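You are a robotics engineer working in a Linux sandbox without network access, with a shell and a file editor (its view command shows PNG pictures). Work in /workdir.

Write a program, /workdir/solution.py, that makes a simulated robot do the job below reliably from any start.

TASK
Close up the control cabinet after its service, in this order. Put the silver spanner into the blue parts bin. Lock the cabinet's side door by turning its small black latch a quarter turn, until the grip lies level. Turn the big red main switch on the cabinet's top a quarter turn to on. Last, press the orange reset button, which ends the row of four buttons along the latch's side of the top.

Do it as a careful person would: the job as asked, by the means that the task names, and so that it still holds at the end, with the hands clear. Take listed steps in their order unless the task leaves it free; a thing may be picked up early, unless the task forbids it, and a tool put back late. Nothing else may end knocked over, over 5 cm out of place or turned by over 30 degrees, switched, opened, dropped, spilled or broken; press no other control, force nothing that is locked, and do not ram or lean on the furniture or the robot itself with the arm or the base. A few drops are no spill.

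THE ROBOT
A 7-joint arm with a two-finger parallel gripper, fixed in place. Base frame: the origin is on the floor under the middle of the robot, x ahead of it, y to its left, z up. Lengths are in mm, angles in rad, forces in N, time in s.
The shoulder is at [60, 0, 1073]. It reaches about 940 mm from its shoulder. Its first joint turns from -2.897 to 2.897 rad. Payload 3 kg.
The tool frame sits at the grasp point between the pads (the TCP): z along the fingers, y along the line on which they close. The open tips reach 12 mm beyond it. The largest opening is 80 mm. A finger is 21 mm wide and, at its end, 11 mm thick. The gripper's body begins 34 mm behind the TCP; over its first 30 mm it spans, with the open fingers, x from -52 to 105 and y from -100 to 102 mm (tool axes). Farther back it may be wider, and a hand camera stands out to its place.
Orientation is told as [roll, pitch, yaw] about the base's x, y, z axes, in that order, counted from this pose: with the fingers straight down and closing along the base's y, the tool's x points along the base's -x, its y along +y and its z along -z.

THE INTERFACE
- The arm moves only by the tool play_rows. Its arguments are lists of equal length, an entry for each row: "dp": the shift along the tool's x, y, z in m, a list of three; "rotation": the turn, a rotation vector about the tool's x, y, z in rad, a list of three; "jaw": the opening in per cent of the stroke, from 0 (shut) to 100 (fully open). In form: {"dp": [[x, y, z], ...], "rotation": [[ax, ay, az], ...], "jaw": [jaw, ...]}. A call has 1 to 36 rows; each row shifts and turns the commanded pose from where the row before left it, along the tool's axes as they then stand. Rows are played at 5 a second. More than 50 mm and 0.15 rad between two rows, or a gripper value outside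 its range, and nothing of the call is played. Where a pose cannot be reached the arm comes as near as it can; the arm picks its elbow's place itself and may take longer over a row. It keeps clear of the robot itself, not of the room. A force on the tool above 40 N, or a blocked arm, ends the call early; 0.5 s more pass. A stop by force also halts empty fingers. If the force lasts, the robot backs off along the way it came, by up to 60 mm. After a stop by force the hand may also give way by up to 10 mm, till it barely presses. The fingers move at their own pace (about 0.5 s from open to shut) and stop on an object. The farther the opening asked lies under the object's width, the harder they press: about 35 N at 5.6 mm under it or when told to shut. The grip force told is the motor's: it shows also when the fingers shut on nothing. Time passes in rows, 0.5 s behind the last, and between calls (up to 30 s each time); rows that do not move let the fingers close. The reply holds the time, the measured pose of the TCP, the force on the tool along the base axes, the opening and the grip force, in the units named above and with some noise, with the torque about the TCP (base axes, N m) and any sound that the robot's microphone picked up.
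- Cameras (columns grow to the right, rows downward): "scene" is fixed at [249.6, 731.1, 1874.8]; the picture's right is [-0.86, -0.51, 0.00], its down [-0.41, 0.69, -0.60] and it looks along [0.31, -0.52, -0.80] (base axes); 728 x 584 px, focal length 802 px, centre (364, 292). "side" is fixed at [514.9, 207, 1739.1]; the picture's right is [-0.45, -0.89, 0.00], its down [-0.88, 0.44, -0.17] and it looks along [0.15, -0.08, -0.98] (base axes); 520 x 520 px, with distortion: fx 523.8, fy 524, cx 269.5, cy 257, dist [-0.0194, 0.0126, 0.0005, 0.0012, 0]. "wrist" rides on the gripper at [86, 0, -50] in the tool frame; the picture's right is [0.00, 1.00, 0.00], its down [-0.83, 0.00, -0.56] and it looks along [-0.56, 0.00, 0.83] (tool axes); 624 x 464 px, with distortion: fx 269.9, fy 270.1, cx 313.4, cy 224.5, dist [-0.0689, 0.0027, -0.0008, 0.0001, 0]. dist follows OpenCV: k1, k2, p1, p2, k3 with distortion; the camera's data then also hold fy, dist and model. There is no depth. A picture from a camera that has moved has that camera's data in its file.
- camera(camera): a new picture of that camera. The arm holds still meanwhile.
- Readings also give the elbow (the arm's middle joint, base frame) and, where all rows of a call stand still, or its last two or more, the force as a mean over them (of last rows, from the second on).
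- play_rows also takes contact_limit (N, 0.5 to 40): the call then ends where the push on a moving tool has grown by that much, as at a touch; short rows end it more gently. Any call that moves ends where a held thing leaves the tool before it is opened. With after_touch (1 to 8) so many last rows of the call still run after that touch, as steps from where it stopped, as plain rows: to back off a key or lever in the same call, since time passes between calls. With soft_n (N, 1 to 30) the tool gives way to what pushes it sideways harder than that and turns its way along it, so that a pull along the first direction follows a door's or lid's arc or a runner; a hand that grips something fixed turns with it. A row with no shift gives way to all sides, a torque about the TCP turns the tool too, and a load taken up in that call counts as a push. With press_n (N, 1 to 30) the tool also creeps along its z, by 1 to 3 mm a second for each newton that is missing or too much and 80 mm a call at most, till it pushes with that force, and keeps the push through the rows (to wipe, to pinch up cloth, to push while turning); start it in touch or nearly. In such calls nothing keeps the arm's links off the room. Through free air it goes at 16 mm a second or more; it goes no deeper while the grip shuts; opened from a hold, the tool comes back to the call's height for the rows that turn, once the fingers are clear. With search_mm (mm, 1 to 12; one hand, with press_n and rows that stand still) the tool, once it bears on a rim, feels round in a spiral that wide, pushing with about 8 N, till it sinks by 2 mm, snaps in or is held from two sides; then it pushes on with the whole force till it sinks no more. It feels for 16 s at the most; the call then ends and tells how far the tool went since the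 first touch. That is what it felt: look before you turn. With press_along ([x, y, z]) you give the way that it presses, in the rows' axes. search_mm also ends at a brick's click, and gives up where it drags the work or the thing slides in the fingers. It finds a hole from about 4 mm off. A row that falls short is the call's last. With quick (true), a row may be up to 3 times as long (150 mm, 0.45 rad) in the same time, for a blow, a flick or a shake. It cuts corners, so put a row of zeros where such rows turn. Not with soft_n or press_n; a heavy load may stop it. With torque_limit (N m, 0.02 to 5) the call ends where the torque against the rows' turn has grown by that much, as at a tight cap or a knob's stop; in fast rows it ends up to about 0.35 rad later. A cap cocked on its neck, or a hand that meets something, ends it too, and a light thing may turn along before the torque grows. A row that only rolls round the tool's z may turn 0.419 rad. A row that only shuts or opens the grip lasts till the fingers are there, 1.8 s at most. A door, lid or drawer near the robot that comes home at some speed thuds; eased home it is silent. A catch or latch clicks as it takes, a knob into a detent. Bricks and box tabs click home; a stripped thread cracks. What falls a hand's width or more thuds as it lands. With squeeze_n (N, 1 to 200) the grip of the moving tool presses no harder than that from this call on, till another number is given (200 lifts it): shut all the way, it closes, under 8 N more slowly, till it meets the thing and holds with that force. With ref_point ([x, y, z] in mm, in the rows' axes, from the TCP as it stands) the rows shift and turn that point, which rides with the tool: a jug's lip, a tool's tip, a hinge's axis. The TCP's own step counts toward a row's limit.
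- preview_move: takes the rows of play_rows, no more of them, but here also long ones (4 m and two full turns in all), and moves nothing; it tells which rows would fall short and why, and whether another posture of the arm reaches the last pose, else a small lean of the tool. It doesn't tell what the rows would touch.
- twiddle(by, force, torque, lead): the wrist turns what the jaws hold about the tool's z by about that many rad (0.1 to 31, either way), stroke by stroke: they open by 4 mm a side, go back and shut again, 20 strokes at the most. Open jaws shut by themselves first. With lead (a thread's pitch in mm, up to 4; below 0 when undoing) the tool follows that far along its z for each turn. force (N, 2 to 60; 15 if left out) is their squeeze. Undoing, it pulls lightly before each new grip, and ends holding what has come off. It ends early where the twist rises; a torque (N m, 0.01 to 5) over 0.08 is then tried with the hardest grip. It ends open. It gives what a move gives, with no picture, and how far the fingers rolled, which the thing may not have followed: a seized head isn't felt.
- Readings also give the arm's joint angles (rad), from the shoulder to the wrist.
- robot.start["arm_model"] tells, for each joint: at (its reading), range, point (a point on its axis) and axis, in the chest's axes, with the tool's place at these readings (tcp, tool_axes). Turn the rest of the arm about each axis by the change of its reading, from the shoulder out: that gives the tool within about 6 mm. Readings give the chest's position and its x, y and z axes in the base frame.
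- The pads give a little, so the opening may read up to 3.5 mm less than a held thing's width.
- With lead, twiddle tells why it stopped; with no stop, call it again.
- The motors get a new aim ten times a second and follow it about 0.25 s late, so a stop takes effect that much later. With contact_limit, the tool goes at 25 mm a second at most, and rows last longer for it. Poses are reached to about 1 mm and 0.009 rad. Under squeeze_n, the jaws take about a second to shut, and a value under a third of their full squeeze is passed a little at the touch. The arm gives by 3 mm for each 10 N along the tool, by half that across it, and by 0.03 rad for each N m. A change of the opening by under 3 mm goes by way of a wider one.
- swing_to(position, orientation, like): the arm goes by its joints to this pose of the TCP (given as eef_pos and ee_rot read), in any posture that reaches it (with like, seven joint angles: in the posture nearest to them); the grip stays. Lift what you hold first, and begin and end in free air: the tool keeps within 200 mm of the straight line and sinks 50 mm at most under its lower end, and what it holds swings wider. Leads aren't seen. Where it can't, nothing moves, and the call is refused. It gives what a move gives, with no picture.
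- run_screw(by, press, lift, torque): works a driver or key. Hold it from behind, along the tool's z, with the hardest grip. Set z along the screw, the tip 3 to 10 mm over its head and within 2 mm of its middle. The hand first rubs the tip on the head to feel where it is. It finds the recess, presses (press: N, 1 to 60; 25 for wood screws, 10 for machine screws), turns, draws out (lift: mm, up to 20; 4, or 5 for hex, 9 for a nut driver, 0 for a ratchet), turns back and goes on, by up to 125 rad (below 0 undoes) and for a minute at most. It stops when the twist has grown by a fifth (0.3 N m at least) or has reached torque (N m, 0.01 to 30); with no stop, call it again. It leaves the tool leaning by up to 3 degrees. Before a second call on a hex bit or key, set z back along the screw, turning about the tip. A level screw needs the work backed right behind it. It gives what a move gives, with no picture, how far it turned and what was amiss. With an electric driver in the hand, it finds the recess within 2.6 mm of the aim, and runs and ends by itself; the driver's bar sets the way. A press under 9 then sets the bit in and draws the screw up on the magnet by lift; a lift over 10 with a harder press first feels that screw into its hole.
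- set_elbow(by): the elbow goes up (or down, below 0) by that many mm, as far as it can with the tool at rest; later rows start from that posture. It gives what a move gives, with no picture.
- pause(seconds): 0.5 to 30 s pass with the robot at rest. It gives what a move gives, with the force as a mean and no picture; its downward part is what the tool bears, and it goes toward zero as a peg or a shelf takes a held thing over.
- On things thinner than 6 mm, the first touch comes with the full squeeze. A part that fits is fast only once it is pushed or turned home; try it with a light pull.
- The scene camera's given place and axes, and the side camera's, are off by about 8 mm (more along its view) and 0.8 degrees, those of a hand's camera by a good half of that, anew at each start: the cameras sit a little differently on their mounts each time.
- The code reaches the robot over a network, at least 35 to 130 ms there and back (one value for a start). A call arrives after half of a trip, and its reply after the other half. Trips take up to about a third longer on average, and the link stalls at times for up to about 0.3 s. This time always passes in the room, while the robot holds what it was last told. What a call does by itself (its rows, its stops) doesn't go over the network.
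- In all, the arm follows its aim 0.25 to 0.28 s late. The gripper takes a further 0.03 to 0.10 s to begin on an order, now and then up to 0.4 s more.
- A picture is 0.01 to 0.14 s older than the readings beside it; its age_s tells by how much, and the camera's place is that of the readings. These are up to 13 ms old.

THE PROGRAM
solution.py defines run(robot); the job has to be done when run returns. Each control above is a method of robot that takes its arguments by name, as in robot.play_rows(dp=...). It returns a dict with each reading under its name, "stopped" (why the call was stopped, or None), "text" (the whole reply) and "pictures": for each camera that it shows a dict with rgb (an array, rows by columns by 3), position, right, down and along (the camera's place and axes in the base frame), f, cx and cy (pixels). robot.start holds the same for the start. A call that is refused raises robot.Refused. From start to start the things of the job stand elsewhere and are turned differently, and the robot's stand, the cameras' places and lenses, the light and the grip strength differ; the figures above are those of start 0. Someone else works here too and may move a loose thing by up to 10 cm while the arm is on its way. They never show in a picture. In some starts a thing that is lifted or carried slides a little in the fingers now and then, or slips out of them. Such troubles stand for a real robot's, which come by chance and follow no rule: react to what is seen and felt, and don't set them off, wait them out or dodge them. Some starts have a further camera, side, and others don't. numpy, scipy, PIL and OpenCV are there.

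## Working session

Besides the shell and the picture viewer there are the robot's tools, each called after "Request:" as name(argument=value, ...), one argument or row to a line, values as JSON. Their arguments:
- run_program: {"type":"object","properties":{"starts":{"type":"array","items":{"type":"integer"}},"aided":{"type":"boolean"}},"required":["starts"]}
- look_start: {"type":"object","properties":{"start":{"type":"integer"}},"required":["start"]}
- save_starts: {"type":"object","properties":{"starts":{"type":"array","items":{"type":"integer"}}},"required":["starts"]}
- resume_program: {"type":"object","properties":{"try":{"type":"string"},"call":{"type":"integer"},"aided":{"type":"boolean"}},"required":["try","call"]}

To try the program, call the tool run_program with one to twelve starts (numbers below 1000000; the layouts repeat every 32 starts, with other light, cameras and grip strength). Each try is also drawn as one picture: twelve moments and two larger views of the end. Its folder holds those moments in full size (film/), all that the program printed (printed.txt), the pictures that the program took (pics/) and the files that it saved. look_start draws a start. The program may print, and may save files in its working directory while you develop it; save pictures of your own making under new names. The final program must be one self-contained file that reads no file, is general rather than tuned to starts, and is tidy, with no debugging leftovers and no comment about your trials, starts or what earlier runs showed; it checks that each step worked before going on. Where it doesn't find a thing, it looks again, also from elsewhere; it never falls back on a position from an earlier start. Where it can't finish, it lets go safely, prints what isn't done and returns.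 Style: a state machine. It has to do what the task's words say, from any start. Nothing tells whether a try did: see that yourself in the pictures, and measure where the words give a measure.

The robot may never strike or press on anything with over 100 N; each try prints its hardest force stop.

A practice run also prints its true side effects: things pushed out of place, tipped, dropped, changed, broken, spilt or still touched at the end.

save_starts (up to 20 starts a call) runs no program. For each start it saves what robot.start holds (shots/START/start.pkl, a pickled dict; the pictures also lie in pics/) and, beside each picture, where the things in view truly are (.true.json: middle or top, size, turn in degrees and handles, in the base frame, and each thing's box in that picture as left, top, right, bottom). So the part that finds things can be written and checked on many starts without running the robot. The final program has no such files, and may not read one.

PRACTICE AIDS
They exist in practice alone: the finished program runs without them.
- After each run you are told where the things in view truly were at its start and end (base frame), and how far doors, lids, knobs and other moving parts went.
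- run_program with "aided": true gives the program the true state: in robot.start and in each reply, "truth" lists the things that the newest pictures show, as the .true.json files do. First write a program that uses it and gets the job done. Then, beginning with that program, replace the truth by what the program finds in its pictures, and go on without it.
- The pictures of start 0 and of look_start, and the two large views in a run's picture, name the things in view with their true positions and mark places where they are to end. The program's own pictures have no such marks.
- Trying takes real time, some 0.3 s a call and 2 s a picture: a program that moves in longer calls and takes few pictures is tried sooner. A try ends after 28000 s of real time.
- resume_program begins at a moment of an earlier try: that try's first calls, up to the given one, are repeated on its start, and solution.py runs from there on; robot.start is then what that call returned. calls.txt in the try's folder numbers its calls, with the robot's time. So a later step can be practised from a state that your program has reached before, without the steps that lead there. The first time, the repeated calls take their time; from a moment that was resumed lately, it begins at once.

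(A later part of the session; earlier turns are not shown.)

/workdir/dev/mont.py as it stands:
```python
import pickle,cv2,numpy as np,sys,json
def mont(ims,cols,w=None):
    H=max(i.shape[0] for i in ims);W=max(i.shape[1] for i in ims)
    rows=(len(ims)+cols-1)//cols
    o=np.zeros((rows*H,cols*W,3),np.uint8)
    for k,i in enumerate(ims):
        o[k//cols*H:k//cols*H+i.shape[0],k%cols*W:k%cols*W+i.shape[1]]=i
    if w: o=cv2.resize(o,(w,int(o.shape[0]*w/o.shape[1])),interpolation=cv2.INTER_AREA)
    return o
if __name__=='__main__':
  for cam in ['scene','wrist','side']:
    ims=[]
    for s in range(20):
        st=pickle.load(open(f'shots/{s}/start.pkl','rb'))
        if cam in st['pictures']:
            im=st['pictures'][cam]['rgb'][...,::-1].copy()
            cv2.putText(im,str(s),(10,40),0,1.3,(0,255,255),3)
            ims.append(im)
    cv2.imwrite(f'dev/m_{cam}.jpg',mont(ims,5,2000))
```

```bash
cd /workdir; cat src/e_plan.py; cat dev/env.py
```

```text
# ---------------------------------------------------------------- planning the moves on the top

SAFE_HEIGHT = 215
GRASP_OPENING, RELEASE_OPENING = 30, 40


def box_points(xs, ys, zs, spacing=11):
    """Points on the surface of a box, given its range along each axis."""
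    axes = [np.linspace(a, b, int(np.ceil(abs(b - a) / spacing)) + 1) for a, b in (xs, ys, zs)]
    points = grid(*axes).reshape(-1, 3)
    return points[((points == points.min(0)) | (points == points.max(0))).any(1)]


def finger_points(opening):
    inner = opening / 2
    finger = np.concatenate([box_points((-10.5, 10.5), (inner, inner + 11), (-8, 12), 7),
                             box_points((-10.5, 10.5), (inner + 8, inner + 26), (-34, -20))])
    return np.concatenate([finger, finger * [1, -1, 1]])


HAND_POINTS = np.concatenate([
    box_points((-22, 22), (-102, 102), (-70, -34)), box_points((-32, 32), (-102, 102), (-105, -70), 14),
    box_points((-52, -30), (-18, 18), (-80, -42)), box_points((70, 112), (-17, 17), (-80, -42)),
    box_points((30, 70), (-10, 10), (-100, -62)), box_points((-45, 45), (-45, 45), (-160, -100), 15),
    box_points((-32, 32), (-90, 90), (-150, -105), 16)])
SPANNER_POINTS = np.concatenate([box_points((-87, 60), (-10, 10), (0, 7)), box_points((60, 87), (-15, 15), (0, 7))])
FIXTURES = [  # centre x, y, half sizes and height
    (0, 0, 33, 33, 12), (0, 0, 25, 25, 52), (-95, 36, 15, 87, 13), (95, 36, 15, 87, 13),
    (-95, -36, 16, 16, 18), (95, -36, 16, 16, 18), (120, 520, 45, 45, 95), (0, 680, 200, 100, 900)]


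class Relief:
    """Heights of everything on the top, grown by a margin. Straight above it the way is free."""

    CELL, ORIGIN, SHAPE = 2, np.array([-500, -350]), (500, 600)

    def __init__(self, bin_place, margin):
        self.heights = np.zeros(self.SHAPE, np.float32)
        blocks = [(shift(x, y), *sizes) for x, y, *sizes in FIXTURES]
        for side in (-1, 1) if bin_place is not None else ():
            blocks += [(flat(*bin_place) @ shift(x=side * (BIN_RIM[0] - 4)), 4, BIN_RIM[1], BIN_HEIGHT),
                       (flat(*bin_place) @ shift(y=side * (BIN_RIM[1] - 5)), BIN_RIM[0], 5, BIN_HEIGHT)]
        for pose, half_x, half_y, height in sorted(blocks, key=lambda block: block[3]):
            cells = (apply(pose, corners(half_x + margin, half_y + margin))[:, :2] - self.ORIGIN) / self.CELL
            cv2.fillConvexPoly(self.heights, np.round(cells[:, ::-1] * 16).astype(np.int32), height + margin, shift=4)

    def under(self, points):
        cells = np.clip(np.round((points[..., :2] - self.ORIGIN) / self.CELL).astype(int), 0, np.array(self.SHAPE) - 1)
        return self.heights[cells[..., 0], cells[..., 1]]

    def room(self, poses, points):
        """For each pose, how far the points could sink before they meet something."""
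        poses, result = np.reshape(poses, (-1, 4, 4)), []
        for i in range(0, len(poses), 500):
            placed = points @ poses[i:i + 500, :3, :3].transpose(0, 2, 1) + poses[i:i + 500, None, :3, 3]
            result.append((placed[..., 2] - self.under(placed)).min(1))
        return np.concatenate(result or [[]])


def tip_height(lean):
    """The TCP's height over a surface that the leaning finger tips just touch."""
    return 12 * np.cos(np.radians(lean)) + 10.5 * abs(np.sin(np.radians(lean)))


def raised(poses, height=SAFE_HEIGHT):
    poses = np.array(poses)
    poses[..., 2, 3] = height
    return poses


def offsets(step, longest):
    """Level shifts, the shortest first."""
    table = grid(*[np.arange(-longest, longest + 1, step)] * 2, [0]).reshape(-1, 3)
    length = np.linalg.norm(table, axis=1)
    return table[length.argsort()][np.sort(length) <= longest][1:]


def on_top(points, inset):
    return ((points[..., 0] > TOP_X[0] + inset) & (points[..., 0] < TOP_X[1] - inset)
            & (points[..., 1] > TOP_Y[0] + inset) & (points[..., 1] < TOP_Y[1] - inset))


GRASPS = np.array([hand_pose(along, 0, tip_height(lean), yaw, lean) for along, yaw, lean in sorted(
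    itertools.product(range(-48, 49, 12), (0, 180), range(-40, 41, 10)), key=lambda g: abs(g[0]) + 2 * abs(g[2]))])
PRESSES = np.array([shift(along, 0, SPANNER_THICKNESS) @ hand_pose(0, 0, 0, yaw, lean) @ shift(-10.5 * np.sign(lean), 0, -12)
                    for along, yaw, lean in sorted(
    itertools.product(range(-56, 57, 14), range(0, 360, 15), range(-40, 41, 10)), key=lambda p: abs(p[0]) + 2 * abs(p[2]))])
RIM_GRIPS = np.array([hand_pose(side * (BIN_RIM[0] - 3), along, BIN_HEIGHT - depth, yaw, lean)
                      for lean in (0, 10, -10, 20, -20, 30, -30) for depth in (12, 4)
                      for along in (0, 30, -30, 60, -60, 85, -85) for side in (-1, 1) for yaw in (90, 270)])

BIN_MOUTH = np.array([shift(x, y) @ turn("y", roll) @ hand_pose(0, 0, 0, yaw + skew, lean) for x, y, roll, yaw, skew, lean
                      in itertools.product((-32, -16, 0, 16, 32), range(-80, 81, 20), range(-36, 37, 18), (90, 270),
                                           (-14, 0, 14), range(-40, 41, 10))])
BALL_UNDERSIDE = np.array([(r * np.cos(a), r * np.sin(a), -np.sqrt(1 - r * r))
                           for r in (0.3, 0.7, 1) for a in np.radians(range(0, 360, 24))])

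Plan = namedtuple("Plan", "action pose shift", defaults=[None])


class Planner:
    """Chooses how to get the spanner into the bin. The hand comes and goes straight from above."""

    def __init__(self, arm, bin_place, margin):
        self.arm, self.bin_place, self.margin = arm, bin_place, margin
        self.relief = Relief(bin_place, margin)

    def reachable(self, poses):
        """Which poses the arm can take, and come down to, with its wrist clear of the things."""
        model, frame = self.arm.model, self.arm.frame
        good = model.within_reach(frame @ poses)
        if good.any():
            joints, reached = model.overhand(frame @ poses[good])
            reached &= model.inverse(frame @ raised(poses[good]), joints, 12)[1]
            reached &= (joints[:, 6] > model.limits[6, 0] + 0.45) & (joints[:, 6] < model.limits[6, 1] - 0.45)
            centres, radii = model.balls(joints)
            points = apply(np.linalg.inv(frame), centres)[:, :, None] + radii[:, None, None] * BALL_UNDERSIDE
            good[good] = reached & (points[..., 2] > self.relief.under(points)).all((1, 2))
        return good

    def free(self, poses, opening):
        """Which poses keep the hand off everything but the top under the finger tips."""
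        free = self.relief.room(poses, finger_points(opening)) > -1
        free[free] = self.relief.room(poses[free], HAND_POINTS) > 5
        return free

    def grasps(self, spanner):
        """Free and reachable grasps across the shank, the steadiest first."""
        poses = flat(*spanner) @ GRASPS
        poses = poses[self.free(poses, GRASP_OPENING)]
        return poses[self.reachable(poses)]

    def over_bin(self):
        """Poses within reach with the fingers in the bin's mouth, each as low as the hand allows."""
        poses = shift(z=BIN_HEIGHT) @ flat(*self.bin_place) @ BIN_MOUTH
        poses = poses[self.arm.model.within_reach(self.arm.frame @ poses)]
        poses[:, 2, 3] -= self.relief.room(poses, np.concatenate([HAND_POINTS, finger_points(RELEASE_OPENING)]))
        return poses[poses[:, 2, 3] < SAFE_HEIGHT - 25]

    def release(self, held, start):
        """The pose that brings the spanner, held so in the tool's frame, gently into the bin, and its cost."""
        poses = self.over_bin.copy()
        local = np.linalg.inv(flat(*self.bin_place)) @ poses @ held
        body = corners(87, 15, 3) @ local[:, :3, :3].transpose(0, 2, 1) + local[:, None, :3, 3]
        lift = np.maximum(18 - body[..., 2].min(1), 0)
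        poses[:, 2, 3] += lift
        slack = (BIN_FOOT - abs(body[..., :2])).min((1, 2))
        twist = abs(self.arm.model.roll(self.arm.frame @ poses) - self.arm.model.roll(self.arm.frame @ start[None]))
        cost = (local[:, 2, 3] + 0.5 * body[..., 2].min(1) + 1.5 * lift + 2 * np.maximum(30 - slack, 0)
                + 8 * twist + 40 * (1 + poses[:, 2, 2]))
        order = [i for i in cost.argsort() if slack[i] > 12]
        for i in range(0, len(order), 60):
            reached = self.reachable(poses[order[i:i + 60]])
            if reached.any():
                best = order[i + reached.argmax()]
                return poses[best], cost[best]
        return None, np.inf

    def grasp(self, spanner, choice=1):
        """The best grasp from which the spanner can be put into the bin, if there are that many to choose from."""
        poses = self.grasps(spanner)
        if len(poses) < choice:
            return None
        poses = poses[:16]
        costs = [self.release(np.linalg.inv(pose) @ flat(*spanner), pose)[1] + 0.4 * np.hypot(*pose[:2, 3] - spanner[:2])
                 + 70 * np.hypot(*pose[:2, 2]) for pose in poses]
        return Plan(State.GRASP, poses[np.argmin(costs)]) if min(costs) < np.inf else None

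    def drag(self, spanner):
        """The shortest slide of the spanner, under the shut finger tips, to where it can be grasped."""
        presses = flat(*spanner) @ PRESSES
        presses = presses[self.free(presses, 0)]
        presses = presses[self.reachable(presses)][:80]
        tight, body = Relief(self.bin_place, 3), apply(flat(*spanner), SPANNER_POINTS)
        touching = tight.under(body) > 0
        for way in offsets(10, 130) if len(presses) else []:
            path = np.linspace(way / 8, way, 8)
            if not on_top(np.add(spanner, way), 40) or tight.under(body[~touching] + path[:, None]).any():
                continue
            if not self.free(shift(*way) @ flat(*spanner) @ GRASPS, GRASP_OPENING).sum() >= 4:
                continue
            poses = presses[on_top(presses[:, :3, 3] + way, 10)]
            for part in path:
                poses = poses[self.free(shift(*part) @ poses, 0)]
            poses = poses[self.reachable(shift(*way) @ poses)]
            if len(poses) and self.grasp(spanner + way, 4):
                return Plan(State.DRAG, poses[0], way)
        return None

    def rim_grip(self, way):
        """A grip on a long wall of the bin by which it can be slid that way."""
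        poses = flat(*self.bin_place) @ RIM_GRIPS
        poses = poses[self.relief.room(poses, HAND_POINTS) > 0]
        poses = poses[self.reachable(poses)]
        poses = poses[Planner(self.arm, self.bin_place + way, self.margin).reachable(shift(*way) @ poses)]
        return Plan(State.SLIDE_BIN, poses[0], way) if len(poses) else None

    def make_room(self, spanner):
        """The shortest slide of the bin that frees the spanner."""
        fixed = Relief(None, 10)
        foot = apply(flat(*self.bin_place), box_points(*[(-half, half) for half in BIN_RIM], (0, 0)))
        body = apply(np.linalg.inv(flat(*self.bin_place)) @ flat(*spanner), SPANNER_POINTS)
        for way in offsets(15, 135):
            path = np.linspace(way / 8, way, 8)[:, None]
            inside = (abs(body - apply(turn("z", -self.bin_place[2]), path))[..., :2] < BIN_FOOT).all(-1)
            if not on_top(self.bin_place + way, 55) or inside.any() or fixed.under(foot + path).any():
                continue
            if Planner(self.arm, self.bin_place + way, self.margin).grasp(spanner, 4) and (plan := self.rim_grip(way)):
                return plan
        return None


def plan_for(arm, bin_place, spanner):
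    """The next step toward grasping the spanner: the least intrusive one with the widest margin."""
    for margin in (10, 5):
        planner = Planner(arm, bin_place, margin)
        if not planner.reachable(planner.over_bin[::7]).any():
            continue
        if plan := planner.grasp(spanner) or planner.drag(spanner) or planner.make_room(spanner):
            return plan
    return None


import sys,pickle,glob,time,os; sys.path.insert(0,'/workdir/dev')
from truth import load,frame,starts
from mont import mont
import numpy as np
np.set_printoptions(suppress=True,linewidth=200,precision=2)
exec(compile(''.join(open(f).read() for f in sorted(glob.glob('/workdir/src/*.py'))),'sol','exec'))
def trueframe(s):
    st,T=load(s%32); o,a,_=frame(T); return shift(*o,730)@turn('z',np.round(np.degrees(a)/45)*45),T
def local(F,t):
    p=apply(np.linalg.inv(F),t['centre']); return np.array([p[0],p[1],t['yaw']-np.degrees(np.arctan2(F[1,0],F[0,0]))])
def survey(path):
    st,log=pickle.load(open(path+'/log.pkl','rb')); s=int(path.split('start')[1])
    V=[View('wrist',p) for p,_,_ in log]
    return s,V
```

Request:
run_program(
  starts=[15,0],
  aided=true,
)

```text
start 15: the program ran to its end; ended at 245 s after 147 calls; force stops 0; side effects: none; picture: runs/012_start15/film.png
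truly, at the start (base frame, mm): spanner middle [615.0, 499.0, 734.0], turned 51.0 degrees; parts bin middle [570.0, 700.0, 792.0], turned -90.0 degrees; cabinet latch middle [416.0, 288.0, 602.0], turned to 0.0 degrees (shut 0.0, open 90.0); main switch middle [566.0, 315.0, 753.0], turned to 0.0 degrees (shut 0.0, open 90.0); reset button middle [472.0, 278.0, 743.0], slid to -0.0 (shut 0.0, open 4.0); belt stop button middle [472.0, 322.0, 738.0], slid to -0.0 (shut 0.0, open 4.0); belt back button middle [472.0, 372.0, 738.0], slid to -0.0 (shut 0.0, open 4.0)
truly, at the end (base frame, mm): spanner middle [580.0, 686.0, 738.0], turned -179.0 degrees; parts bin middle [570.0, 700.0, 792.0], turned -90.0 degrees; cabinet latch middle [416.0, 286.0, 600.0], turned to 90.0 degrees (shut 0.0, open 90.0); main switch middle [568.0, 315.0, 753.0], turned to 90.0 degrees (shut 0.0, open 90.0); reset button middle [472.0, 278.0, 743.0], slid to -0.0 (shut 0.0, open 4.0); belt stop button middle [472.0, 322.0, 738.0], slid to -0.0 (shut 0.0, open 4.0); belt back button middle [472.0, 372.0, 738.0], slid to -0.0 (shut 0.0, open 4.0); belt start button middle [472.0, 422.0, 738.0], slid to -0.0 (shut 0.0, open 4.0); vacuum on button middle [662.0, 278.0, 743.0], slid to -0.0 (shut 0.0, open 4.0); vacuum off button middle [662.0, 322.0, 738.0], slid to -0.0 (shut 0.0, open 4.0); lift down button middle [662.0, 372.0, 738.0], slid to -0.0 (shut 0.0, open 4.0); lift up button middle [662.0, 422.0, 738.0], slid to -0.0 (shut 0.0, open 4.0); control pendant middle [561.0, 188.0, 602.0], turned 0.0 degrees; emergency stop middle [683.0, 144.0, 613.0], slid to 0.0 (shut 0.0, open 7.0)
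truly, parts that move: cabinet latch turns from 0 (shut) to 90 (open) degrees: 0 at the start, 0 to 90 on the way, 90 at the end; main switch turns from 0 (shut) to 90 (open) degrees: 0 at the start, 0 to 90 on the way, 90 at the end; reset button slides from 0 (shut) to 4 (open) mm: -0 at the start, -0 to 2.9 on the way, -0 at the end; belt stop button slides from 0 (shut) to 4 (open) mm: -0 at the start, -0 to -0 on the way, -0 at the end; belt back button slides from 0 (shut) to 4 (open) mm: -0 at the start, -0 to -0 on the way, -0 at the end; vacuum off button slides from 0 (shut) to 4 (open) mm: -0 at the start, -0 to -0 on the way, -0 at the end; vacuum on button slides from 0 (shut) to 4 (open) mm: -0 at the start, -0 to -0 on the way, -0 at the end; lift down button slides from 0 (shut) to 4 (open) mm: -0 at the start, -0 to -0 on the way, -0 at the end
FIND_CABINET CALIBRATE SURVEY CHOOSE GRASP SURVEY CHOOSE GRASP STOW CHECK_BIN RETURN_BIN LATCH latch at 0 degrees LATCH latch at 13 degrees LATCH latch at 90 degrees SWITCH switch at 90 degrees 0.7492818027742267 heard: click RESET The cabinet is closed up.

start 0: the program ran to its end; ended at 250 s after 142 calls; force stops 0; side effects: none; picture: runs/012_start0/film.png
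truly, at the start (base frame, mm): spanner middle [819.0, 150.0, 734.0], turned 117.0 degrees; parts bin middle [915.0, 245.0, 792.0], turned -135.0 degrees; cabinet latch middle [498.0, 122.0, 602.0], turned to 0.0 degrees (shut 0.0, open 90.0); main switch middle [623.0, 35.0, 753.0], turned to 0.0 degrees (shut 0.0, open 90.0); reset button middle [530.0, 75.0, 743.0], slid to -0.0 (shut 0.0, open 4.0); belt stop button middle [561.0, 106.0, 738.0], slid to -0.0 (shut 0.0, open 4.0); vacuum on button middle [665.0, -59.0, 743.0], slid to -0.0 (shut 0.0, open 4.0)
truly, at the end (base frame, mm): spanner middle [937.0, 243.0, 738.0], turned 125.0 degrees; parts bin middle [915.0, 245.0, 792.0], turned -135.0 degrees; cabinet latch middle [496.0, 121.0, 600.0], turned to 90.0 degrees (shut 0.0, open 90.0); main switch middle [624.0, 33.0, 753.0], turned to 90.0 degrees (shut 0.0, open 90.0); reset button middle [530.0, 75.0, 743.0], slid to -0.0 (shut 0.0, open 4.0); belt stop button middle [561.0, 106.0, 738.0], slid to -0.0 (shut 0.0, open 4.0); belt back button middle [597.0, 142.0, 738.0], slid to -0.0 (shut 0.0, open 4.0); belt start button middle [632.0, 177.0, 738.0], slid to -0.0 (shut 0.0, open 4.0); vacuum on button middle [665.0, -59.0, 743.0], slid to -0.0 (shut 0.0, open 4.0); vacuum off button middle [696.0, -28.0, 738.0], slid to -0.0 (shut 0.0, open 4.0); lift down button middle [731.0, 7.0, 738.0], slid to -0.0 (shut 0.0, open 4.0); lift up button middle [766.0, 43.0, 738.0], slid to -0.0 (shut 0.0, open 4.0); control pendant middle [529.0, -52.0, 602.0], turned -45.0 degrees; emergency stop middle [585.0, -168.0, 613.0], slid to 0.0 (shut 0.0, open 7.0)
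truly, parts that move: cabinet latch turns from 0 (shut) to 90 (open) degrees: 0 at the start, 0 to 90 on the way, 90 at the end; main switch turns from 0 (shut) to 90 (open) degrees: 0 at the start, 0 to 90 on the way, 90 at the end; reset button slides from 0 (shut) to 4 (open) mm: -0 at the start, -0 to 2.9 on the way, -0 at the end; belt stop button slides from 0 (shut) to 4 (open) mm: -0 at the start, -0 to -0 on the way, -0 at the end; vacuum on button slides from 0 (shut) to 4 (open) mm: -0 at the start, -0 to -0 on the way, -0 at the end; vacuum off button slides from 0 (shut) to 4 (open) mm: -0 at the start, -0 to -0 on the way, -0 at the end; lift down button slides from 0 (shut) to 4 (open) mm: -0 at the start, -0 to -0 on the way, -0 at the end; belt back button slides from 0 (shut) to 4 (open) mm: -0 at the start, -0 to -0 on the way, -0 at the end
FIND_CABINET CALIBRATE SURVEY CHOOSE DRAG SURVEY CHOOSE DRAG CHOOSE DRAG CHOOSE GRASP STOW CHECK_BIN RETURN_BIN LATCH latch at 90 degrees SWITCH switch at 0 degrees 0.612164293468419  SWITCH switch at 90 degrees 0.749883301834005 heard: click RESET The cabinet is closed up.
```

```bash
cd /workdir; cut -c1-230 runs/012_start15/trace.txt
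```

```text
FIND_CABINET
CALIBRATE
      swing 0  [  0.2  20.1 249.8] F [-0.4, 0.6, 0.1] T 0.04 open 80.2 q [ 0.6  0.3 -0.   2.   0.   0.9 -1.2] t 3.3 
      play_ 2  [ -0.3  20.6 250. ] F [0.1, -0.5, -0.6] T 0.03 open 80.2 q [ 0.6  0.3 -0.   2.   0.   0.9 -1.2] t 4.4 
      pic 0 ('spanner', array([ 44., 186.,  13.,  52.,   1.])) ('parts bin', array([ -3., 387.,  71., -89.,   0.]))
      swing 0  [-30.   39.8 215.3] F [0.4, -0.6, 0.4] T 0.04 open 80.2 q [ 0.7  0.5 -0.   1.7 -0.   1.3 -0.1] t 6.9 
      play_ 2  [-30.   39.7 215.2] F [0.3, 0.7, -0.6] T 0.03 open 80.2 q [ 0.7  0.5 -0.   1.7 -0.   1.3 -0.1] t 7.9 
      pic 1 ('spanner', array([ 44., 188.,   6.,  52.,   1.])) ('parts bin', array([ -3., 389.,  64., -89.,   0.]))
      swing 0  [-69.9 100.2 229.7] F [0.8, 0.5, 0.1] T 0.03 open 80.2 q [ 0.8  0.3 -0.1  2.  -0.1  0.8  1. ] t 10.5 
      play_ 2  [-69.8 100.2 229.7] F [1.0, 0.3, 0.6] T 0.01 open 80.2 q [ 0.8  0.3 -0.1  2.  -0.1  0.8  1. ] t 11.5 
      pic 2 ('spanner', array([ 44., 188.,   6.,  52.,   1.])) ('parts bin', array([ -3., 389.,  64., -89.,   0.]))
SURVEY
      swing 0  [ -9.9 109.3 220. ] F [0.1, 0.2, 0.5] T 0.05 open 80.2 q [ 0.6  0.3  0.1  2.1  0.2  0.4 -0.5] t 15.0 
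      play_ 2  [-10.  110.7 219.7] F [0.3, -0.7, 0.2] T 0.02 open 80.2 q [ 0.6  0.3  0.1  2.1  0.2  0.4 -0.5] t 16.0 
      pic 3 ('spanner', array([ 47., 186.,   5.,  51.,   1.])) ('parts bin', array([  2., 387.,  63., -90.,   0.]))
      swing 0  [-110.2  289.8  310. ] F [0.2, -0.1, -0.1] T 0.05 open 80.2 q [ 1.1  0.5 -0.1  1.6 -0.2  0.9  0.7] t 18.6 
      play_ 2  [-110.   289.7  309.9] F [0.5, -0.4, -0.1] T 0.04 open 80.2 q [ 1.1  0.5 -0.1  1.6 -0.2  0.9  0.7] t 19.7 
      pic 4 ('spanner', array([ 47., 186.,   5.,  51.,   1.])) ('parts bin', array([  2., 387.,  63., -90.,   0.]))
      swing 0  [ -9.9 229.5 350.3] F [0.4, 0.5, 0.2] T 0.02 open 80.2 q [ 0.8  0.5  0.1  1.3  0.1  1.1 -0.7] t 22.6 
      play_ 2  [-10.4 231.1 350.2] F [-0.3, -0.3, 0.4] T 0.04 open 80.2 q [ 0.8  0.5  0.1  1.3  0.1  1.1 -0.7] t 23.6 
      pic 5 ('spanner', array([ 47., 186.,   5.,  51.,   1.])) ('parts bin', array([  2., 387.,  63., -90.,   0.]))
      find_bin [  2.09 386.95  88.89]
      find_spanner (array([ 50., 186.,  50.]), np.float64(0.7136469060752729), np.float32(1.0))
CHOOSE
      plan_for ('GRASP', array([ 34.57, 167.61,  12.  ]), array([ 0.,  0., -1.]), None)
GRASP
      swing 0  [ 34.4 167.7 214.5] F [-1.5, -0.2, -0.1] T 0.05 open 80.2 q [ 0.7  0.7  0.   1.4 -0.   1.1 -0.1] t 31.7 
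      play_ 2  [ 34.7 167.5 215.8] F [0.2, 0.0, 0.4] T 0.03 open 30.4 q [ 0.7  0.7  0.   1.4 -0.   1.1 -0.1] t 32.7 
      pic 6 ('spanner', array([ 47., 186.,   5.,  51.,   1.])) ('parts bin', array([  2., 387.,  63., -90.,   0.]))
      fit_bin (array([  2.89, 382.17,  93.16]), np.float64(0.7058823529411765), np.int64(17))
      find_spanner (array([ 49., 185.,  50.]), np.float64(0.7066366823270499), np.float32(1.0))
      play_ 6 {'contact_limit': 5} [ 33.4 167.9  72.6] F [0.2, 0.2, -0.3] T 0.03 open 30.4 q [ 0.7  0.9  0.   1.4 -0.   0.8 -0.1] t 39.8 
      play_ 2 {'contact_limit': 5} [ 34.7 167.7  71.4] F [-0.3, 0.3, 0.1] T 0.02 open 30.4 q [ 0.7  0.9  0.   1.4 -0.   0.8 -0.1] t 41.0 
      pic 7 ('spanner', array([ -6., 231.,   5.,  46.,   1.])) ('parts bin', array([  2., 387.,  63., -90.,   0.]))
      fit_bin (array([  2.09, 386.95,  88.89]), np.float64(0.0), np.int64(0))
      find_spanner (array([ 46. , 189. ,  50.5]), np.float64(0.010468620298328658), np.float32(0.62620574))
      play_ 7  [ 33.7 167.3 214.7] F [0.7, 0.1, 0.0] T 0.06 open 30.4 q [ 0.7  0.7  0.   1.4 -0.   1.1 -0.1] t 43.3 
SURVEY
      swing 0  [  0.1  19.5 250.3] F [0.6, 0.6, 0.2] T 0.04 open 30.4 q [ 0.5  0.3  0.1  2.  -0.   0.9 -1.2] t 45.8 
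      play_ 2  [  0.2  20.8 249.3] F [0.1, 0.3, 0.5] T 0.02 open 30.4 q [ 0.5  0.3  0.1  2.  -0.   0.9 -1.1] t 46.8 
      pic 8 ('spanner', array([ -6., 231.,   5.,  46.,   1.])) ('parts bin', array([  2., 387.,  63., -90.,   0.]))
      swing 0  [-69.7 100.1 230.4] F [0.2, 0.4, -0.5] T 0.04 open 30.4 q [ 0.8  0.3 -0.   2.  -0.1  0.8  1. ] t 50.8 
      play_ 2  [-69.8 100.3 230.3] F [-0.3, 1.3, -0.2] T 0.04 open 30.4 q [ 0.8  0.3 -0.   2.  -0.1  0.8  1. ] t 51.8 
      pic 9 ('spanner', array([ -6., 231.,   5.,  46.,   1.])) ('parts bin', array([  2., 387.,  63., -90.,   0.]))
      swing 0  [-10.1 109.5 220.4] F [-0.2, 0.3, 0.1] T 0.03 open 30.4 q [ 0.6  0.3  0.1  2.1  0.2  0.4 -0.5] t 54.9 
      play_ 2  [ -9.8 110.9 219.8] F [0.0, 0.7, 0.5] T 0.02 open 30.4 q [ 0.6  0.3  0.1  2.1  0.2  0.4 -0.5] t 55.9 
      pic 10 ('spanner', array([ -6., 231.,   5.,  46.,   1.])) ('parts bin', array([  2., 387.,  63., -90.,   0.]))
      swing 0  [-110.8  290.7  310.1] F [-1.2, -0.3, 0.3] T 0.04 open 30.4 q [ 1.1  0.5 -0.1  1.6 -0.1  0.9  0.7] t 58.6 
      play_ 2  [-108.7  289.4  309.4] F [0.4, 0.1, 0.0] T 0.02 open 30.4 q [ 1.1  0.5 -0.1  1.6 -0.1  0.9  0.7] t 59.6 
      pic 11 ('spanner', array([ -6., 231.,   5.,  46.,   1.])) ('parts bin', array([  2., 387.,  63., -90.,   0.]))
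      swing 0  [-10.2 229.5 350.2] F [0.2, 0.2, -0.2] T 0.03 open 30.4 q [ 0.8  0.5  0.   1.3  0.1  1.1 -0.7] t 62.5 
      play_ 2  [ -9.  230.3 349.5] F [-0.2, -0.6, -0.1] T 0.04 open 30.4 q [ 0.8  0.5  0.   1.3  0.1  1.1 -0.7] t 63.5 
      pic 12 ('spanner', array([ -6., 231.,   5.,  46.,   1.])) ('parts bin', array([  2., 387.,  63., -90.,   0.]))
      find_bin [  2.16 386.7   88.99]
      find_spanner (array([ -3. , 231. ,  45.5]), np.float64(0.7055759085071142), np.float32(1.0))
CHOOSE
      plan_for ('GRASP', array([-36.64, 196.76,  13.64]), array([ 0.12,  0.12, -0.98]), None)
GRASP
      swing 0  [-36.5 196.9 215.1] F [-0.8, 0.0, 0.6] T 0.04 open 30.4 q [ 0.8  0.5  0.   1.8 -0.   0.7  0. ] t 71.6 
      play_ 2  [-36.4 196.9 215.2] F [-0.4, 0.3, -0.7] T 0.02 open 30.4 q [ 0.8  0.5  0.   1.8 -0.   0.7  0. ] t 72.6 
      pic 13 ('spanner', array([ -6., 231.,   5.,  46.,   1.])) ('parts bin', array([  2., 387.,  63., -90.,   0.]))
      fit_bin (array([  6.18, 392.89,  84.52]), np.float64(0.7142857142857143), np.int64(21))
      find_spanner (array([ -4. , 231. ,  45.5]), np.float64(0.6384151120817207), np.float32(1.0))
      play_ 6 {'contact_limit': 5} [-37.3 196.   74.4] F [-0.4, 0.9, -1.2] T 0.03 open 30.4 q [ 0.8  0.7  0.   1.8 -0.   0.5  0.1] t 79.5 
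      play_ 2 {'contact_limit': 5} [-36.9 196.8  73. ] F [-0.6, 0.7, -0.4] T 0.03 open 30.4 q [ 0.8  0.7  0.   1.7 -0.   0.5  0.1] t 80.5 
      pic 14 ('spanner', array([ -6., 231.,   5.,  46.,   1.])) ('parts bin', array([  2., 387.,  63., -90.,   0.]))
      fit_bin (array([  2.11, 386.7 ,  88.93]), np.float64(0.08333333333333333), np.int64(1))
      find_spanner (array([ -4., 231.,  46.]), np.float64(0.860857594346414), np.float32(0.6230668))
      play_ 3 {'contact_limit': 5} [-35.2 197.1  20.9] F [-0.3, -0.1, 1.3] T 0.01 open 30.4 q [ 0.8  0.9  0.   1.7 -0.   0.4  0. ] t 83.8 
      play_ 2 {'contact_limit': 5} [-36.7 196.6  20.5] F [-0.3, 0.5, 0.0] T 0.04 open 30.4 q [ 0.8  0.9  0.   1.7 -0.   0.4  0.1] t 84.8 
      play_ 11 {'contact_limit': 3} [-37.7 196.7  14.3] F [-0.9, -0.4, 0.4] T 0.04 open 30.4 q [ 0.8  0.9  0.   1.7 -0.   0.4  0.1] t 87.1 ["stopped in row 8: the force on the tool changed by as much as was asked; the commanded po
      play_ 2  [-37.5 196.8  15.4] F [0.2, 0.0, -0.6] T 0.03 open 30.4 q [ 0.8  0.9  0.   1.7 -0.   0.4  0.1] t 88.1 
      play_ 2 {'squeeze_n': 200} [-37.6 196.3  15.1] F [0.2, -0.1, -0.1] T 0.06 open 11.9 q [ 0.8  0.9  0.   1.7 -0.   0.4  0.1] t 89.3 
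STOW
      play_ 12  [-36.7 197.8 268.9] F [-0.2, -0.2, -2.2] T 0.05 open 11.9 q [ 0.8  0.4  0.   1.7 -0.   0.8  0.1] t 92.7 
      play_ 28  [  2.7 369.6 269.1] F [-0.2, 1.3, -1.1] T 0.08 open 11.9 q [ 1.   1.   0.1  0.9 -0.8  1.  -1.8] t 99.1 
      pic 15 ('spanner', array([-20., 370., 227., 180.,  51.])) ('parts bin', array([  2., 387.,  63., -90.,   0.]))
      fit_bin (array([  2.86, 386.03,  89.97]), np.float64(0.8787878787878788), np.int64(33))
      play_ 5 {'contact_limit': 4} [  1.1 371.7 129. ] F [0.1, -0.4, -1.5] T 0.04 open 12.0 q [ 1.   1.2  0.1  0.8 -0.9  0.9 -1.6] t 105.7 
      play_ 2  [  1.2 371.7 129. ] F [-0.3, 0.1, -0.2] T 0.04 open 39.8 q [ 1.   1.2  0.1  0.8 -0.9  0.9 -1.6] t 106.9 
CHECK_BIN
      play_ 5  [  0.3 371.  215.4] F [1.2, -0.3, 1.3] T 0.03 open 39.8 q [ 1.   1.   0.1  0.9 -0.8  1.  -1.7] t 108.6 
      swing 0  [-39.  329.7 269.7] F [-0.5, 0.2, -0.8] T 0.04 open 39.8 q [ 1.   0.7 -0.1  1.4 -0.2  0.7 -2.5] t 110.5 
      play_ 2  [-39.3 329.9 270.1] F [0.2, -0.4, -0.6] T 0.04 open 39.8 q [ 1.   0.7 -0.1  1.4 -0.2  0.7 -2.5] t 111.6 
      pic 16 ('spanner', array([  12.,  373.,    9., -179.,    1.])) ('parts bin', array([  2., 387.,  63., -90.,   0.]))
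      fit_bin (array([  4.06, 386.72,  90.13]), np.float64(0.8181818181818182), np.int64(55))
      spanner_in_bin True
RETURN_BIN
LATCH
      swing 0  [-99.4   0.1 300. ] F [1.0, -1.1, -0.5] T 0.02 open 39.8 q [ 0.8 -0.1 -0.1  2.2 -0.   0.9  0.3] t 116.5 
      play_ 2  [-101.     0.   299.6] F [-0.2, 0.2, -0.6] T 0.05 open 35.9 q [ 0.8 -0.1 -0.1  2.2 -0.   0.9  0.3] t 117.6 
      swing 0  [-203.4   44.2  240. ] F [0.0, -0.6, -0.8] T 0.03 open 35.9 q [ 1.2  0.1  0.1  2.6 -1.8  1.5 -0.4] t 120.9 
      play_ 2  [-202.3   43.6  240.2] F [0.3, -0.1, 0.2] T 0.02 open 35.9 q [ 1.2  0.1  0.1  2.6 -1.8  1.5 -0.4] t 122.0 
      preview row 2, 3, 4, 5, 6, 7, 8 (row 2: the arm would meet the robot's body; short by 85.0 mm and 0.0 rad; another posture of the arm reaches the last pose)
      preview row 3, 4, 5, 6, 7 (row 3: the arm would meet the robot's body; short by 57.0 mm and 0.0 rad; another posture of the arm reaches the last pose)
      preview row 3, 4, 5, 6 (row 3: the arm would meet the robot's body; short by 20.0 mm and 0.0 rad; another posture of the arm reaches the last pose)
      preview None
      play_ 5  [-199.8   55.8  239.3] F [-0.2, 0.2, 0.5] T 0.03 open 35.9 q [ 1.2  0.3  0.1  2.3 -1.4  1.7 -0.5] t 124.1 
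      play_ 12  [-198.2   56.3 -128.9] F [0.2, 0.5, 0.0] T 0.03 open 35.9 q [ 1.3  1.4  0.   1.6 -1.5  1.6 -0.1] t 127.2 
      play_ 4  [-200.6  -15.1 -130.6] F [-0.2, 0.9, 0.0] T 0.04 open 35.9 q [ 1.2  1.3  0.   1.8 -1.5  1.6  0. ] t 128.6 
      play_ 2  [-200.4  -13.4 -129.6] F [-0.5, 0.9, 0.5] T 0.06 open 35.9 q [ 1.2  1.3  0.   1.8 -1.5  1.6  0. ] t 129.6 
      pic 17 ('spanner', array([  12.,  373.,    9., -179.,    1.])) ('parts bin', array([  2., 387.,  63., -90.,   0.]))
      read_grip (np.float64(0.0), array([ 2., -2.]), np.float64(0.6677851265048957))
      play_ 2  [-200.9  -14.3 -130.9] F [0.2, 0.6, -0.1] T 0.01 open 35.9 q [ 1.2  1.3  0.   1.8 -1.5  1.6  0. ] t 131.0 
      play_ 2 {'contact_limit': 6} [-174.7  -25.7 -131. ] F [-1.6, 0.6, 1.4] T 0.04 open 35.9 q [ 1.2  1.3 -0.   1.8 -1.5  1.6  0. ] t 133.2 ["stopped in row 2: the force on the tool changed by as much as was asked; the commanded 
      play_ 2  [-199.6  -13.7 -129.3] F [0.3, -0.9, 0.3] T 0.04 open 35.9 q [ 1.2  1.3  0.   1.8 -1.5  1.6  0. ] t 134.3 
      play_ 2  [-200.9  -13.5 -130.2] F [-1.2, 0.1, 0.4] T 0.06 open 35.9 q [ 1.2  1.3  0.   1.8 -1.5  1.6  0. ] t 135.3 
      pic 18 ('spanner', array([  12.,  373.,    9., -179.,    1.])) ('parts bin', array([  2., 387.,  63., -90.,   0.]))
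      read_grip (np.float64(0.0), array([ 2., -2.]), np.float64(0.6451965421510977))
latch at 0 degrees
      play_ 3  [-199.    55.6 -131.1] F [-0.4, 0.2, -0.1] T 0.02 open 35.9 q [ 1.3  1.4  0.   1.6 -1.4  1.6 -0.1] t 136.9 
      play_ 12  [-201.6   56.2  238.7] F [0.0, 0.3, -0.4] T 0.01 open 35.9 q [ 1.3  0.3  0.1  2.3 -1.4  1.7 -0.5] t 140.0 
LATCH
      swing 0  [-99.4   0.1 300.3] F [0.5, -0.7, -0.4] T 0.05 open 35.9 q [ 0.8 -0.1 -0.1  2.2 -0.   0.9  0.3] t 142.7 
      play_ 2  [-100.4   -0.1  299.7] F [0.9, 0.8, -0.8] T 0.02 open 35.9 q [ 0.8 -0.1 -0.1  2.2 -0.   0.9  0.3] t 143.8 
      swing 0  [-203.3   44.2  240.2] F [0.6, 0.1, -0.7] T 0.05 open 35.9 q [ 1.2  0.1  0.1  2.6 -1.8  1.5 -0.4] t 147.1 
      play_ 2  [-202.2   43.8  240.2] F [0.0, -0.6, 0.7] T 0.05 open 35.9 q [ 1.2  0.1  0.1  2.6 -1.8  1.5 -0.4] t 148.1 
      preview row 2, 3, 4, 5, 6, 7, 8 (row 2: the arm would meet the robot's body; short by 86.0 mm and 0.0 rad; another posture of the arm reaches the last pose)
      preview row 3, 4, 5, 6, 7 (row 3: the arm would meet the robot's body; short by 56.0 mm and 0.0 rad; another posture of the arm reaches the last pose)
      preview row 3, 4, 5, 6 (row 3: the arm would meet the robot's body; short by 20.0 mm and 0.0 rad; another posture of the arm reaches the last pose)
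      preview None
      play_ 5  [-200.9   56.   239.9] F [0.2, 0.2, -0.4] T 0.03 open 35.9 q [ 1.2  0.3  0.1  2.3 -1.4  1.7 -0.5] t 150.5 
      play_ 12  [-201.5   57.2 -130.1] F [0.7, 0.0, 0.6] T 0.04 open 35.9 q [ 1.3  1.4  0.   1.6 -1.4  1.6 -0.1] t 153.6 
      play_ 4  [-199.   -15.6 -129.7] F [0.3, 0.8, 0.0] T 0.05 open 35.9 q [ 1.2  1.3  0.   1.8 -1.5  1.6  0. ] t 155.0 
      play_ 2  [-200.8  -13.6 -130. ] F [-0.2, 0.5, -0.1] T 0.01 open 35.9 q [ 1.2  1.3  0.   1.8 -1.5  1.6  0. ] t 156.1 
      pic 19 ('spanner', array([  12.,  373.,    9., -179.,    1.])) ('parts bin', array([  2., 387.,  63., -90.,   0.]))
      read_grip (np.float64(0.0), array([ 2., -2.]), np.float64(0.6467171321273781))
      play_ 2  [-199.6  -14.2 -129.9] F [-0.2, -0.3, 0.3] T 0.01 open 35.9 q [ 1.2  1.3  0.   1.8 -1.5  1.6  0. ] t 157.4 
      play_ 2 {'contact_limit': 6} [-172.9  -24.8 -130.1] F [-0.2, -0.5, 0.2] T 0.05 open 36.1 q [ 1.2  1.3 -0.   1.8 -1.5  1.6  0. ] t 159.4 
      play_ 2 {'squeeze_n': 15} [-173.   -19.7 -129.6] F [3.0, 10.4, -0.3] T 0.28 open 24.8 q [ 1.2  1.3 -0.   1.8 -1.5  1.6  0. ] t 161.1 
      play_ 24 {'torque_limit': 0.8} [-173.9  -22.9 -130. ] F [0.9, 3.2, -0.2] T 0.21 open 16.7 q [ 1.2  1.3 -0.   1.8 -1.5  1.6  0.2] t 162.6 ['stopped in row 5: the held thing left the tool; the commanded pose is now the measure
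      play_ 2  [-173.9  -23.9 -130.3] F [-0.2, -0.1, -0.3] T 0.05 open 35.5 q [ 1.2  1.3 -0.   1.8 -1.5  1.6  0.2] t 163.8 
      play_ 2  [-200.1  -14.8 -128.8] F [0.5, 0.2, 0.7] T 0.05 open 35.5 q [ 1.3  1.3  0.   1.8 -1.5  1.6  0.2] t 164.9 
      play_ 2  [-200.5  -13.6 -130.7] F [-0.3, 0.7, -0.9] T 0.04 open 35.5 q [ 1.3  1.3  0.   1.8 -1.5  1.6  0.2] t 165.9 
      pic 20 ('spanner', array([  12.,  373.,    9., -179.,    1.])) ('parts bin', array([  2., 387.,  63., -90.,   0.]))
      read_grip (np.float64(13.0), array([ 2., -2.]), np.float64(0.6362465024506522))
latch at 13 degrees
      play_ 3  [-201.2   57.8 -128.8] F [-0.5, 0.6, -0.6] T 0.03 open 35.5 q [ 1.3  1.4  0.   1.6 -1.4  1.6  0.1] t 167.5 
      play_ 12  [-198.2   52.9  237.9] F [1.0, -0.9, 1.0] T 0.01 open 35.5 q [ 1.3  0.3  0.1  2.3 -1.4  1.7 -0.3] t 170.6 
LATCH
      swing 0  [-99.7  -0.2 299.9] F [0.1, -0.3, -0.4] T 0.02 open 35.5 q [ 0.8 -0.1 -0.1  2.2 -0.   0.9  0.3] t 173.3 
      play_ 2  [-100.1    0.2  299.8] F [0.0, 0.6, 0.0] T 0.02 open 35.5 q [ 0.8 -0.1 -0.1  2.2 -0.   0.9  0.3] t 174.4 
      swing 0  [-203.5   44.1  239.8] F [-0.1, 0.7, -0.5] T 0.02 open 35.5 q [ 1.2  0.1  0.1  2.6 -1.8  1.5 -0.4] t 177.7 
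      play_ 2  [-202.7   44.1  239.8] F [-1.2, -0.3, 0.9] T 0.02 open 35.5 q [ 1.2  0.1  0.1  2.6 -1.8  1.5 -0.4] t 178.8 
      preview row 2, 3, 4, 5, 6, 7, 8 (row 2: the arm would meet the robot's body; short by 85.0 mm and 0.0 rad; another posture of the arm reaches the last pose)
      preview row 3, 4, 5, 6, 7 (row 3: the arm would meet the robot's body; short by 58.0 mm and 0.0 rad; another posture of the arm reaches the last pose)
      preview row 3, 4, 5, 6 (row 3: the arm would meet the robot's body; short by 22.0 mm and 0.0 rad; another posture of the arm reaches the last pose)
      preview None
      play_ 5  [-200.9   55.7  240.1] F [0.4, -0.5, 0.0] T 0.05 open 35.5 q [ 1.2  0.3  0.1  2.3 -1.4  1.7 -0.5] t 180.9 
      play_ 12  [-198.1   57.5 -127.9] F [-0.4, 0.1, 0.8] T 0.03 open 35.5 q [ 1.3  1.4  0.   1.6 -1.4  1.6 -0.1] t 184.0 
      play_ 4  [-201.5  -13.8 -130.6] F [-0.5, 0.6, 0.2] T 0.03 open 35.5 q [ 1.2  1.3  0.   1.8 -1.5  1.6  0. ] t 185.4 
      play_ 2  [-200.5  -13.9 -130.6] F [-0.1, 0.0, 0.0] T 0.03 open 35.5 q [ 1.2  1.3  0.   1.8 -1.5  1.6  0. ] t 186.5 
      pic 21 ('spanner', array([  12.,  373.,    9., -179.,    1.])) ('parts bin', array([  2., 387.,  63., -90.,   0.]))
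      read_grip (np.float64(14.0), array([ 3., -2.]), np.float64(0.5143716120842016))
      play_ 4  [-199.6  -14.7 -130.3] F [-0.5, 1.1, -0.4] T 0.04 open 35.5 q [ 1.3  1.3  0.   1.8 -1.5  1.6  0.3] t 188.3 
      play_ 2 {'contact_limit': 6} [-174.4  -25.7 -130.6] F [-1.0, -0.3, 0.2] T 0.02 open 35.5 q [ 1.2  1.3 -0.   1.8 -1.5  1.6  0.3] t 190.3 
      play_ 2 {'squeeze_n': 15} [-173.9  -23.4 -130.1] F [1.3, 4.2, 0.5] T 0.22 open 16.6 q [ 1.2  1.3 -0.   1.8 -1.5  1.6  0.3] t 192.1 
      play_ 21 {'torque_limit': 0.8} [-175.3  -22.9 -129.4] F [-4.3, 4.8, 1.4] T 0.33 open 9.9 q [ 1.2  1.3 -0.   1.8 -1.5  1.5  1.6] t 197.0 
      play_ 2  [-175.3  -23.  -129.4] F [-0.3, -1.0, 0.0] T 0.02 open 35.9 q [ 1.2  1.3 -0.   1.8 -1.5  1.5  1.6] t 198.6 
      play_ 2  [-198.1  -17.4 -130. ] F [0.0, 0.0, 0.9] T 0.03 open 35.9 q [ 1.3  1.3 -0.   1.8 -1.5  1.6  1.6] t 199.7 
      play_ 2  [-199.8  -13.1 -130.1] F [0.4, -0.3, -1.3] T 0.02 open 35.9 q [ 1.3  1.3 -0.   1.8 -1.4  1.6  1.6] t 200.7 
      pic 22 ('spanner', array([  12.,  373.,    9., -179.,    1.])) ('parts bin', array([  2., 387.,  63., -90.,   0.]))
      read_grip (np.float64(90.0), array([0., 4.]), np.float64(0.6935528740286827))
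latch at 90 degrees
      play_ 3  [-201.3   54.8 -129.7] F [-0.1, 0.8, 0.7] T 0.03 open 35.9 q [ 1.3  1.4  0.   1.7 -1.4  1.6  1.5] t 202.2 
      play_ 12  [-200.8   55.8  242.2] F [-0.8, -0.1, -0.3] T 0.04 open 35.9 q [ 1.3  0.3  0.   2.3 -1.4  1.7  1.1] t 205.3 
SWITCH
      swing 0  [  0.1  -0.3 280.5] F [-0.5, 0.2, 0.8] T 0.03 open 35.9 q [ 0.6  0.2  0.   2.  -0.   1.  -1.8] t 210.1 
      play_ 2  [ -0.    0.2 279.2] F [-0.2, 0.3, 0.4] T 0.03 open 48.3 q [ 0.5  0.2  0.   2.   0.   1.  -1.8] t 211.1 
      play_ 7  [ 0.3 -0.6 99.6] F [-0.2, -0.6, 0.0] T 0.03 open 48.3 q [ 0.5  0.5  0.   2.  -0.   0.6 -1.8] t 213.2 
      play_ 2  [ 0.2 -1.  97.4] F [0.7, -0.3, 0.1] T 0.01 open 48.3 q [ 0.5  0.5  0.   2.  -0.   0.6 -1.8] t 214.2 
      pic 23 ('spanner', array([  12.,  373.,    9., -179.,    1.])) ('parts bin', array([  2., 387.,  63., -90.,   0.]))
      read_grip (np.float64(0.0), array([4., 0.]), np.float64(0.6649918463907295))
      play_ 2  [-0.5  0.4 97.3] F [0.7, 0.0, -0.4] T 0.04 open 48.3 q [ 0.5  0.5  0.   2.  -0.   0.6 -1.8] t 215.6 
      play_ 3 {'contact_limit': 6} [-0.3  0.6 40.3] F [0.4, -0.2, -0.5] T 0.02 open 48.3 q [ 0.6  0.6 -0.   2.  -0.   0.5 -1.8] t 218.7 
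      play_ 2 {'squeeze_n': 200} [-0.6  0.6 41.3] F [0.8, 0.0, 3.1] T 0.18 open 13.1 q [ 0.6  0.6 -0.   2.  -0.   0.5 -1.8] t 220.1 
      play_ 24 {'torque_limit': 1.2} [-0.2  0.6 41.3] F [-1.7, -3.4, 4.5] T 0.44 open 13.2 q [ 0.9  0.7 -0.3  2.   0.4  0.5 -0.5] t 225.6 ['heard: click']
      play_ 2  [-0.2  0.6 41.2] F [-0.1, 0.4, 0.1] T 0.05 open 48.2 q [ 0.9  0.7 -0.3  2.   0.4  0.5 -0.5] t 227.2 
      play_ 3  [-1.   1.2 96.5] F [0.5, 0.5, -0.2] T 0.06 open 48.2 q [ 0.9  0.5 -0.3  2.   0.3  0.6 -0.4] t 228.4 
      play_ 2  [ 0.1  1.  98.2] F [-0.5, 0.6, 0.7] T 0.02 open 48.2 q [ 0.9  0.5 -0.3  2.   0.3  0.6 -0.4] t 229.5 
      pic 24 ('spanner', array([  12.,  373.,    9., -179.,    1.])) ('parts bin', array([  2., 387.,  63., -90.,   0.]))
      read_grip (np.float64(90.0), array([1., 4.]), np.float64(0.7492818027742267))
switch at 90 degrees 0.7492818027742267 heard: click
RESET
      play_ 6  [  1.6  -1.  215.6] F [-0.5, 0.8, -0.5] T 0.02 open 0.0 q [ 0.9  0.3 -0.4  2.   0.2  0.8 -0.3] t 231.7 
      swing 0  [-95.3 -36.2 215.7] F [-0.1, 1.1, 0.3] T 0.01 open 0.0 q [ 0.8  0.  -0.2  2.4  0.   0.7  0.2] t 233.3 
      play_ 2  [-95.1 -36.3 214.3] F [0.4, 0.0, 0.2] T 0.04 open 0.0 q [ 0.8  0.  -0.2  2.4  0.   0.7  0.2] t 234.4 
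      play_ 6  [-94.  -35.9  62.4] F [-0.3, -0.4, 0.0] T 0.05 open 0.0 q [ 0.7  0.4 -0.1  2.4  0.1  0.4  0.1] t 236.3 
      play_ 2 {'contact_limit': 4} [-93.3 -35.4  34.5] F [0.5, -0.1, 0.1] T 0.08 open 0.0 q [ 0.7  0.5 -0.1  2.4  0.2  0.3  0.1] t 238.3 
      play_ 2 {'contact_limit': 4} [-96.7 -35.7  31.9] F [0.7, 0.3, -0.6] T 0.01 open 0.0 q [ 0.7  0.5 -0.1  2.4  0.2  0.3  0.1] t 239.3 
      play_ 16 {'contact_limit': 8} [-96.5 -37.2  26.6] F [-1.4, 0.3, 3.9] T 0.02 open 0.0 q [ 0.7  0.5 -0.1  2.4  0.2  0.3  0.1] t 242.7 ['heard: click', "stopped in row 13: the force on the tool changed by as much as was asked; 
      play_ 9  [-98.3 -35.9 214.2] F [-1.0, 0.4, -0.8] T 0.04 open 0.0 q [ 0.8  0.  -0.2  2.4  0.   0.7  0.2] t 245.2 
The cabinet is closed up.
```

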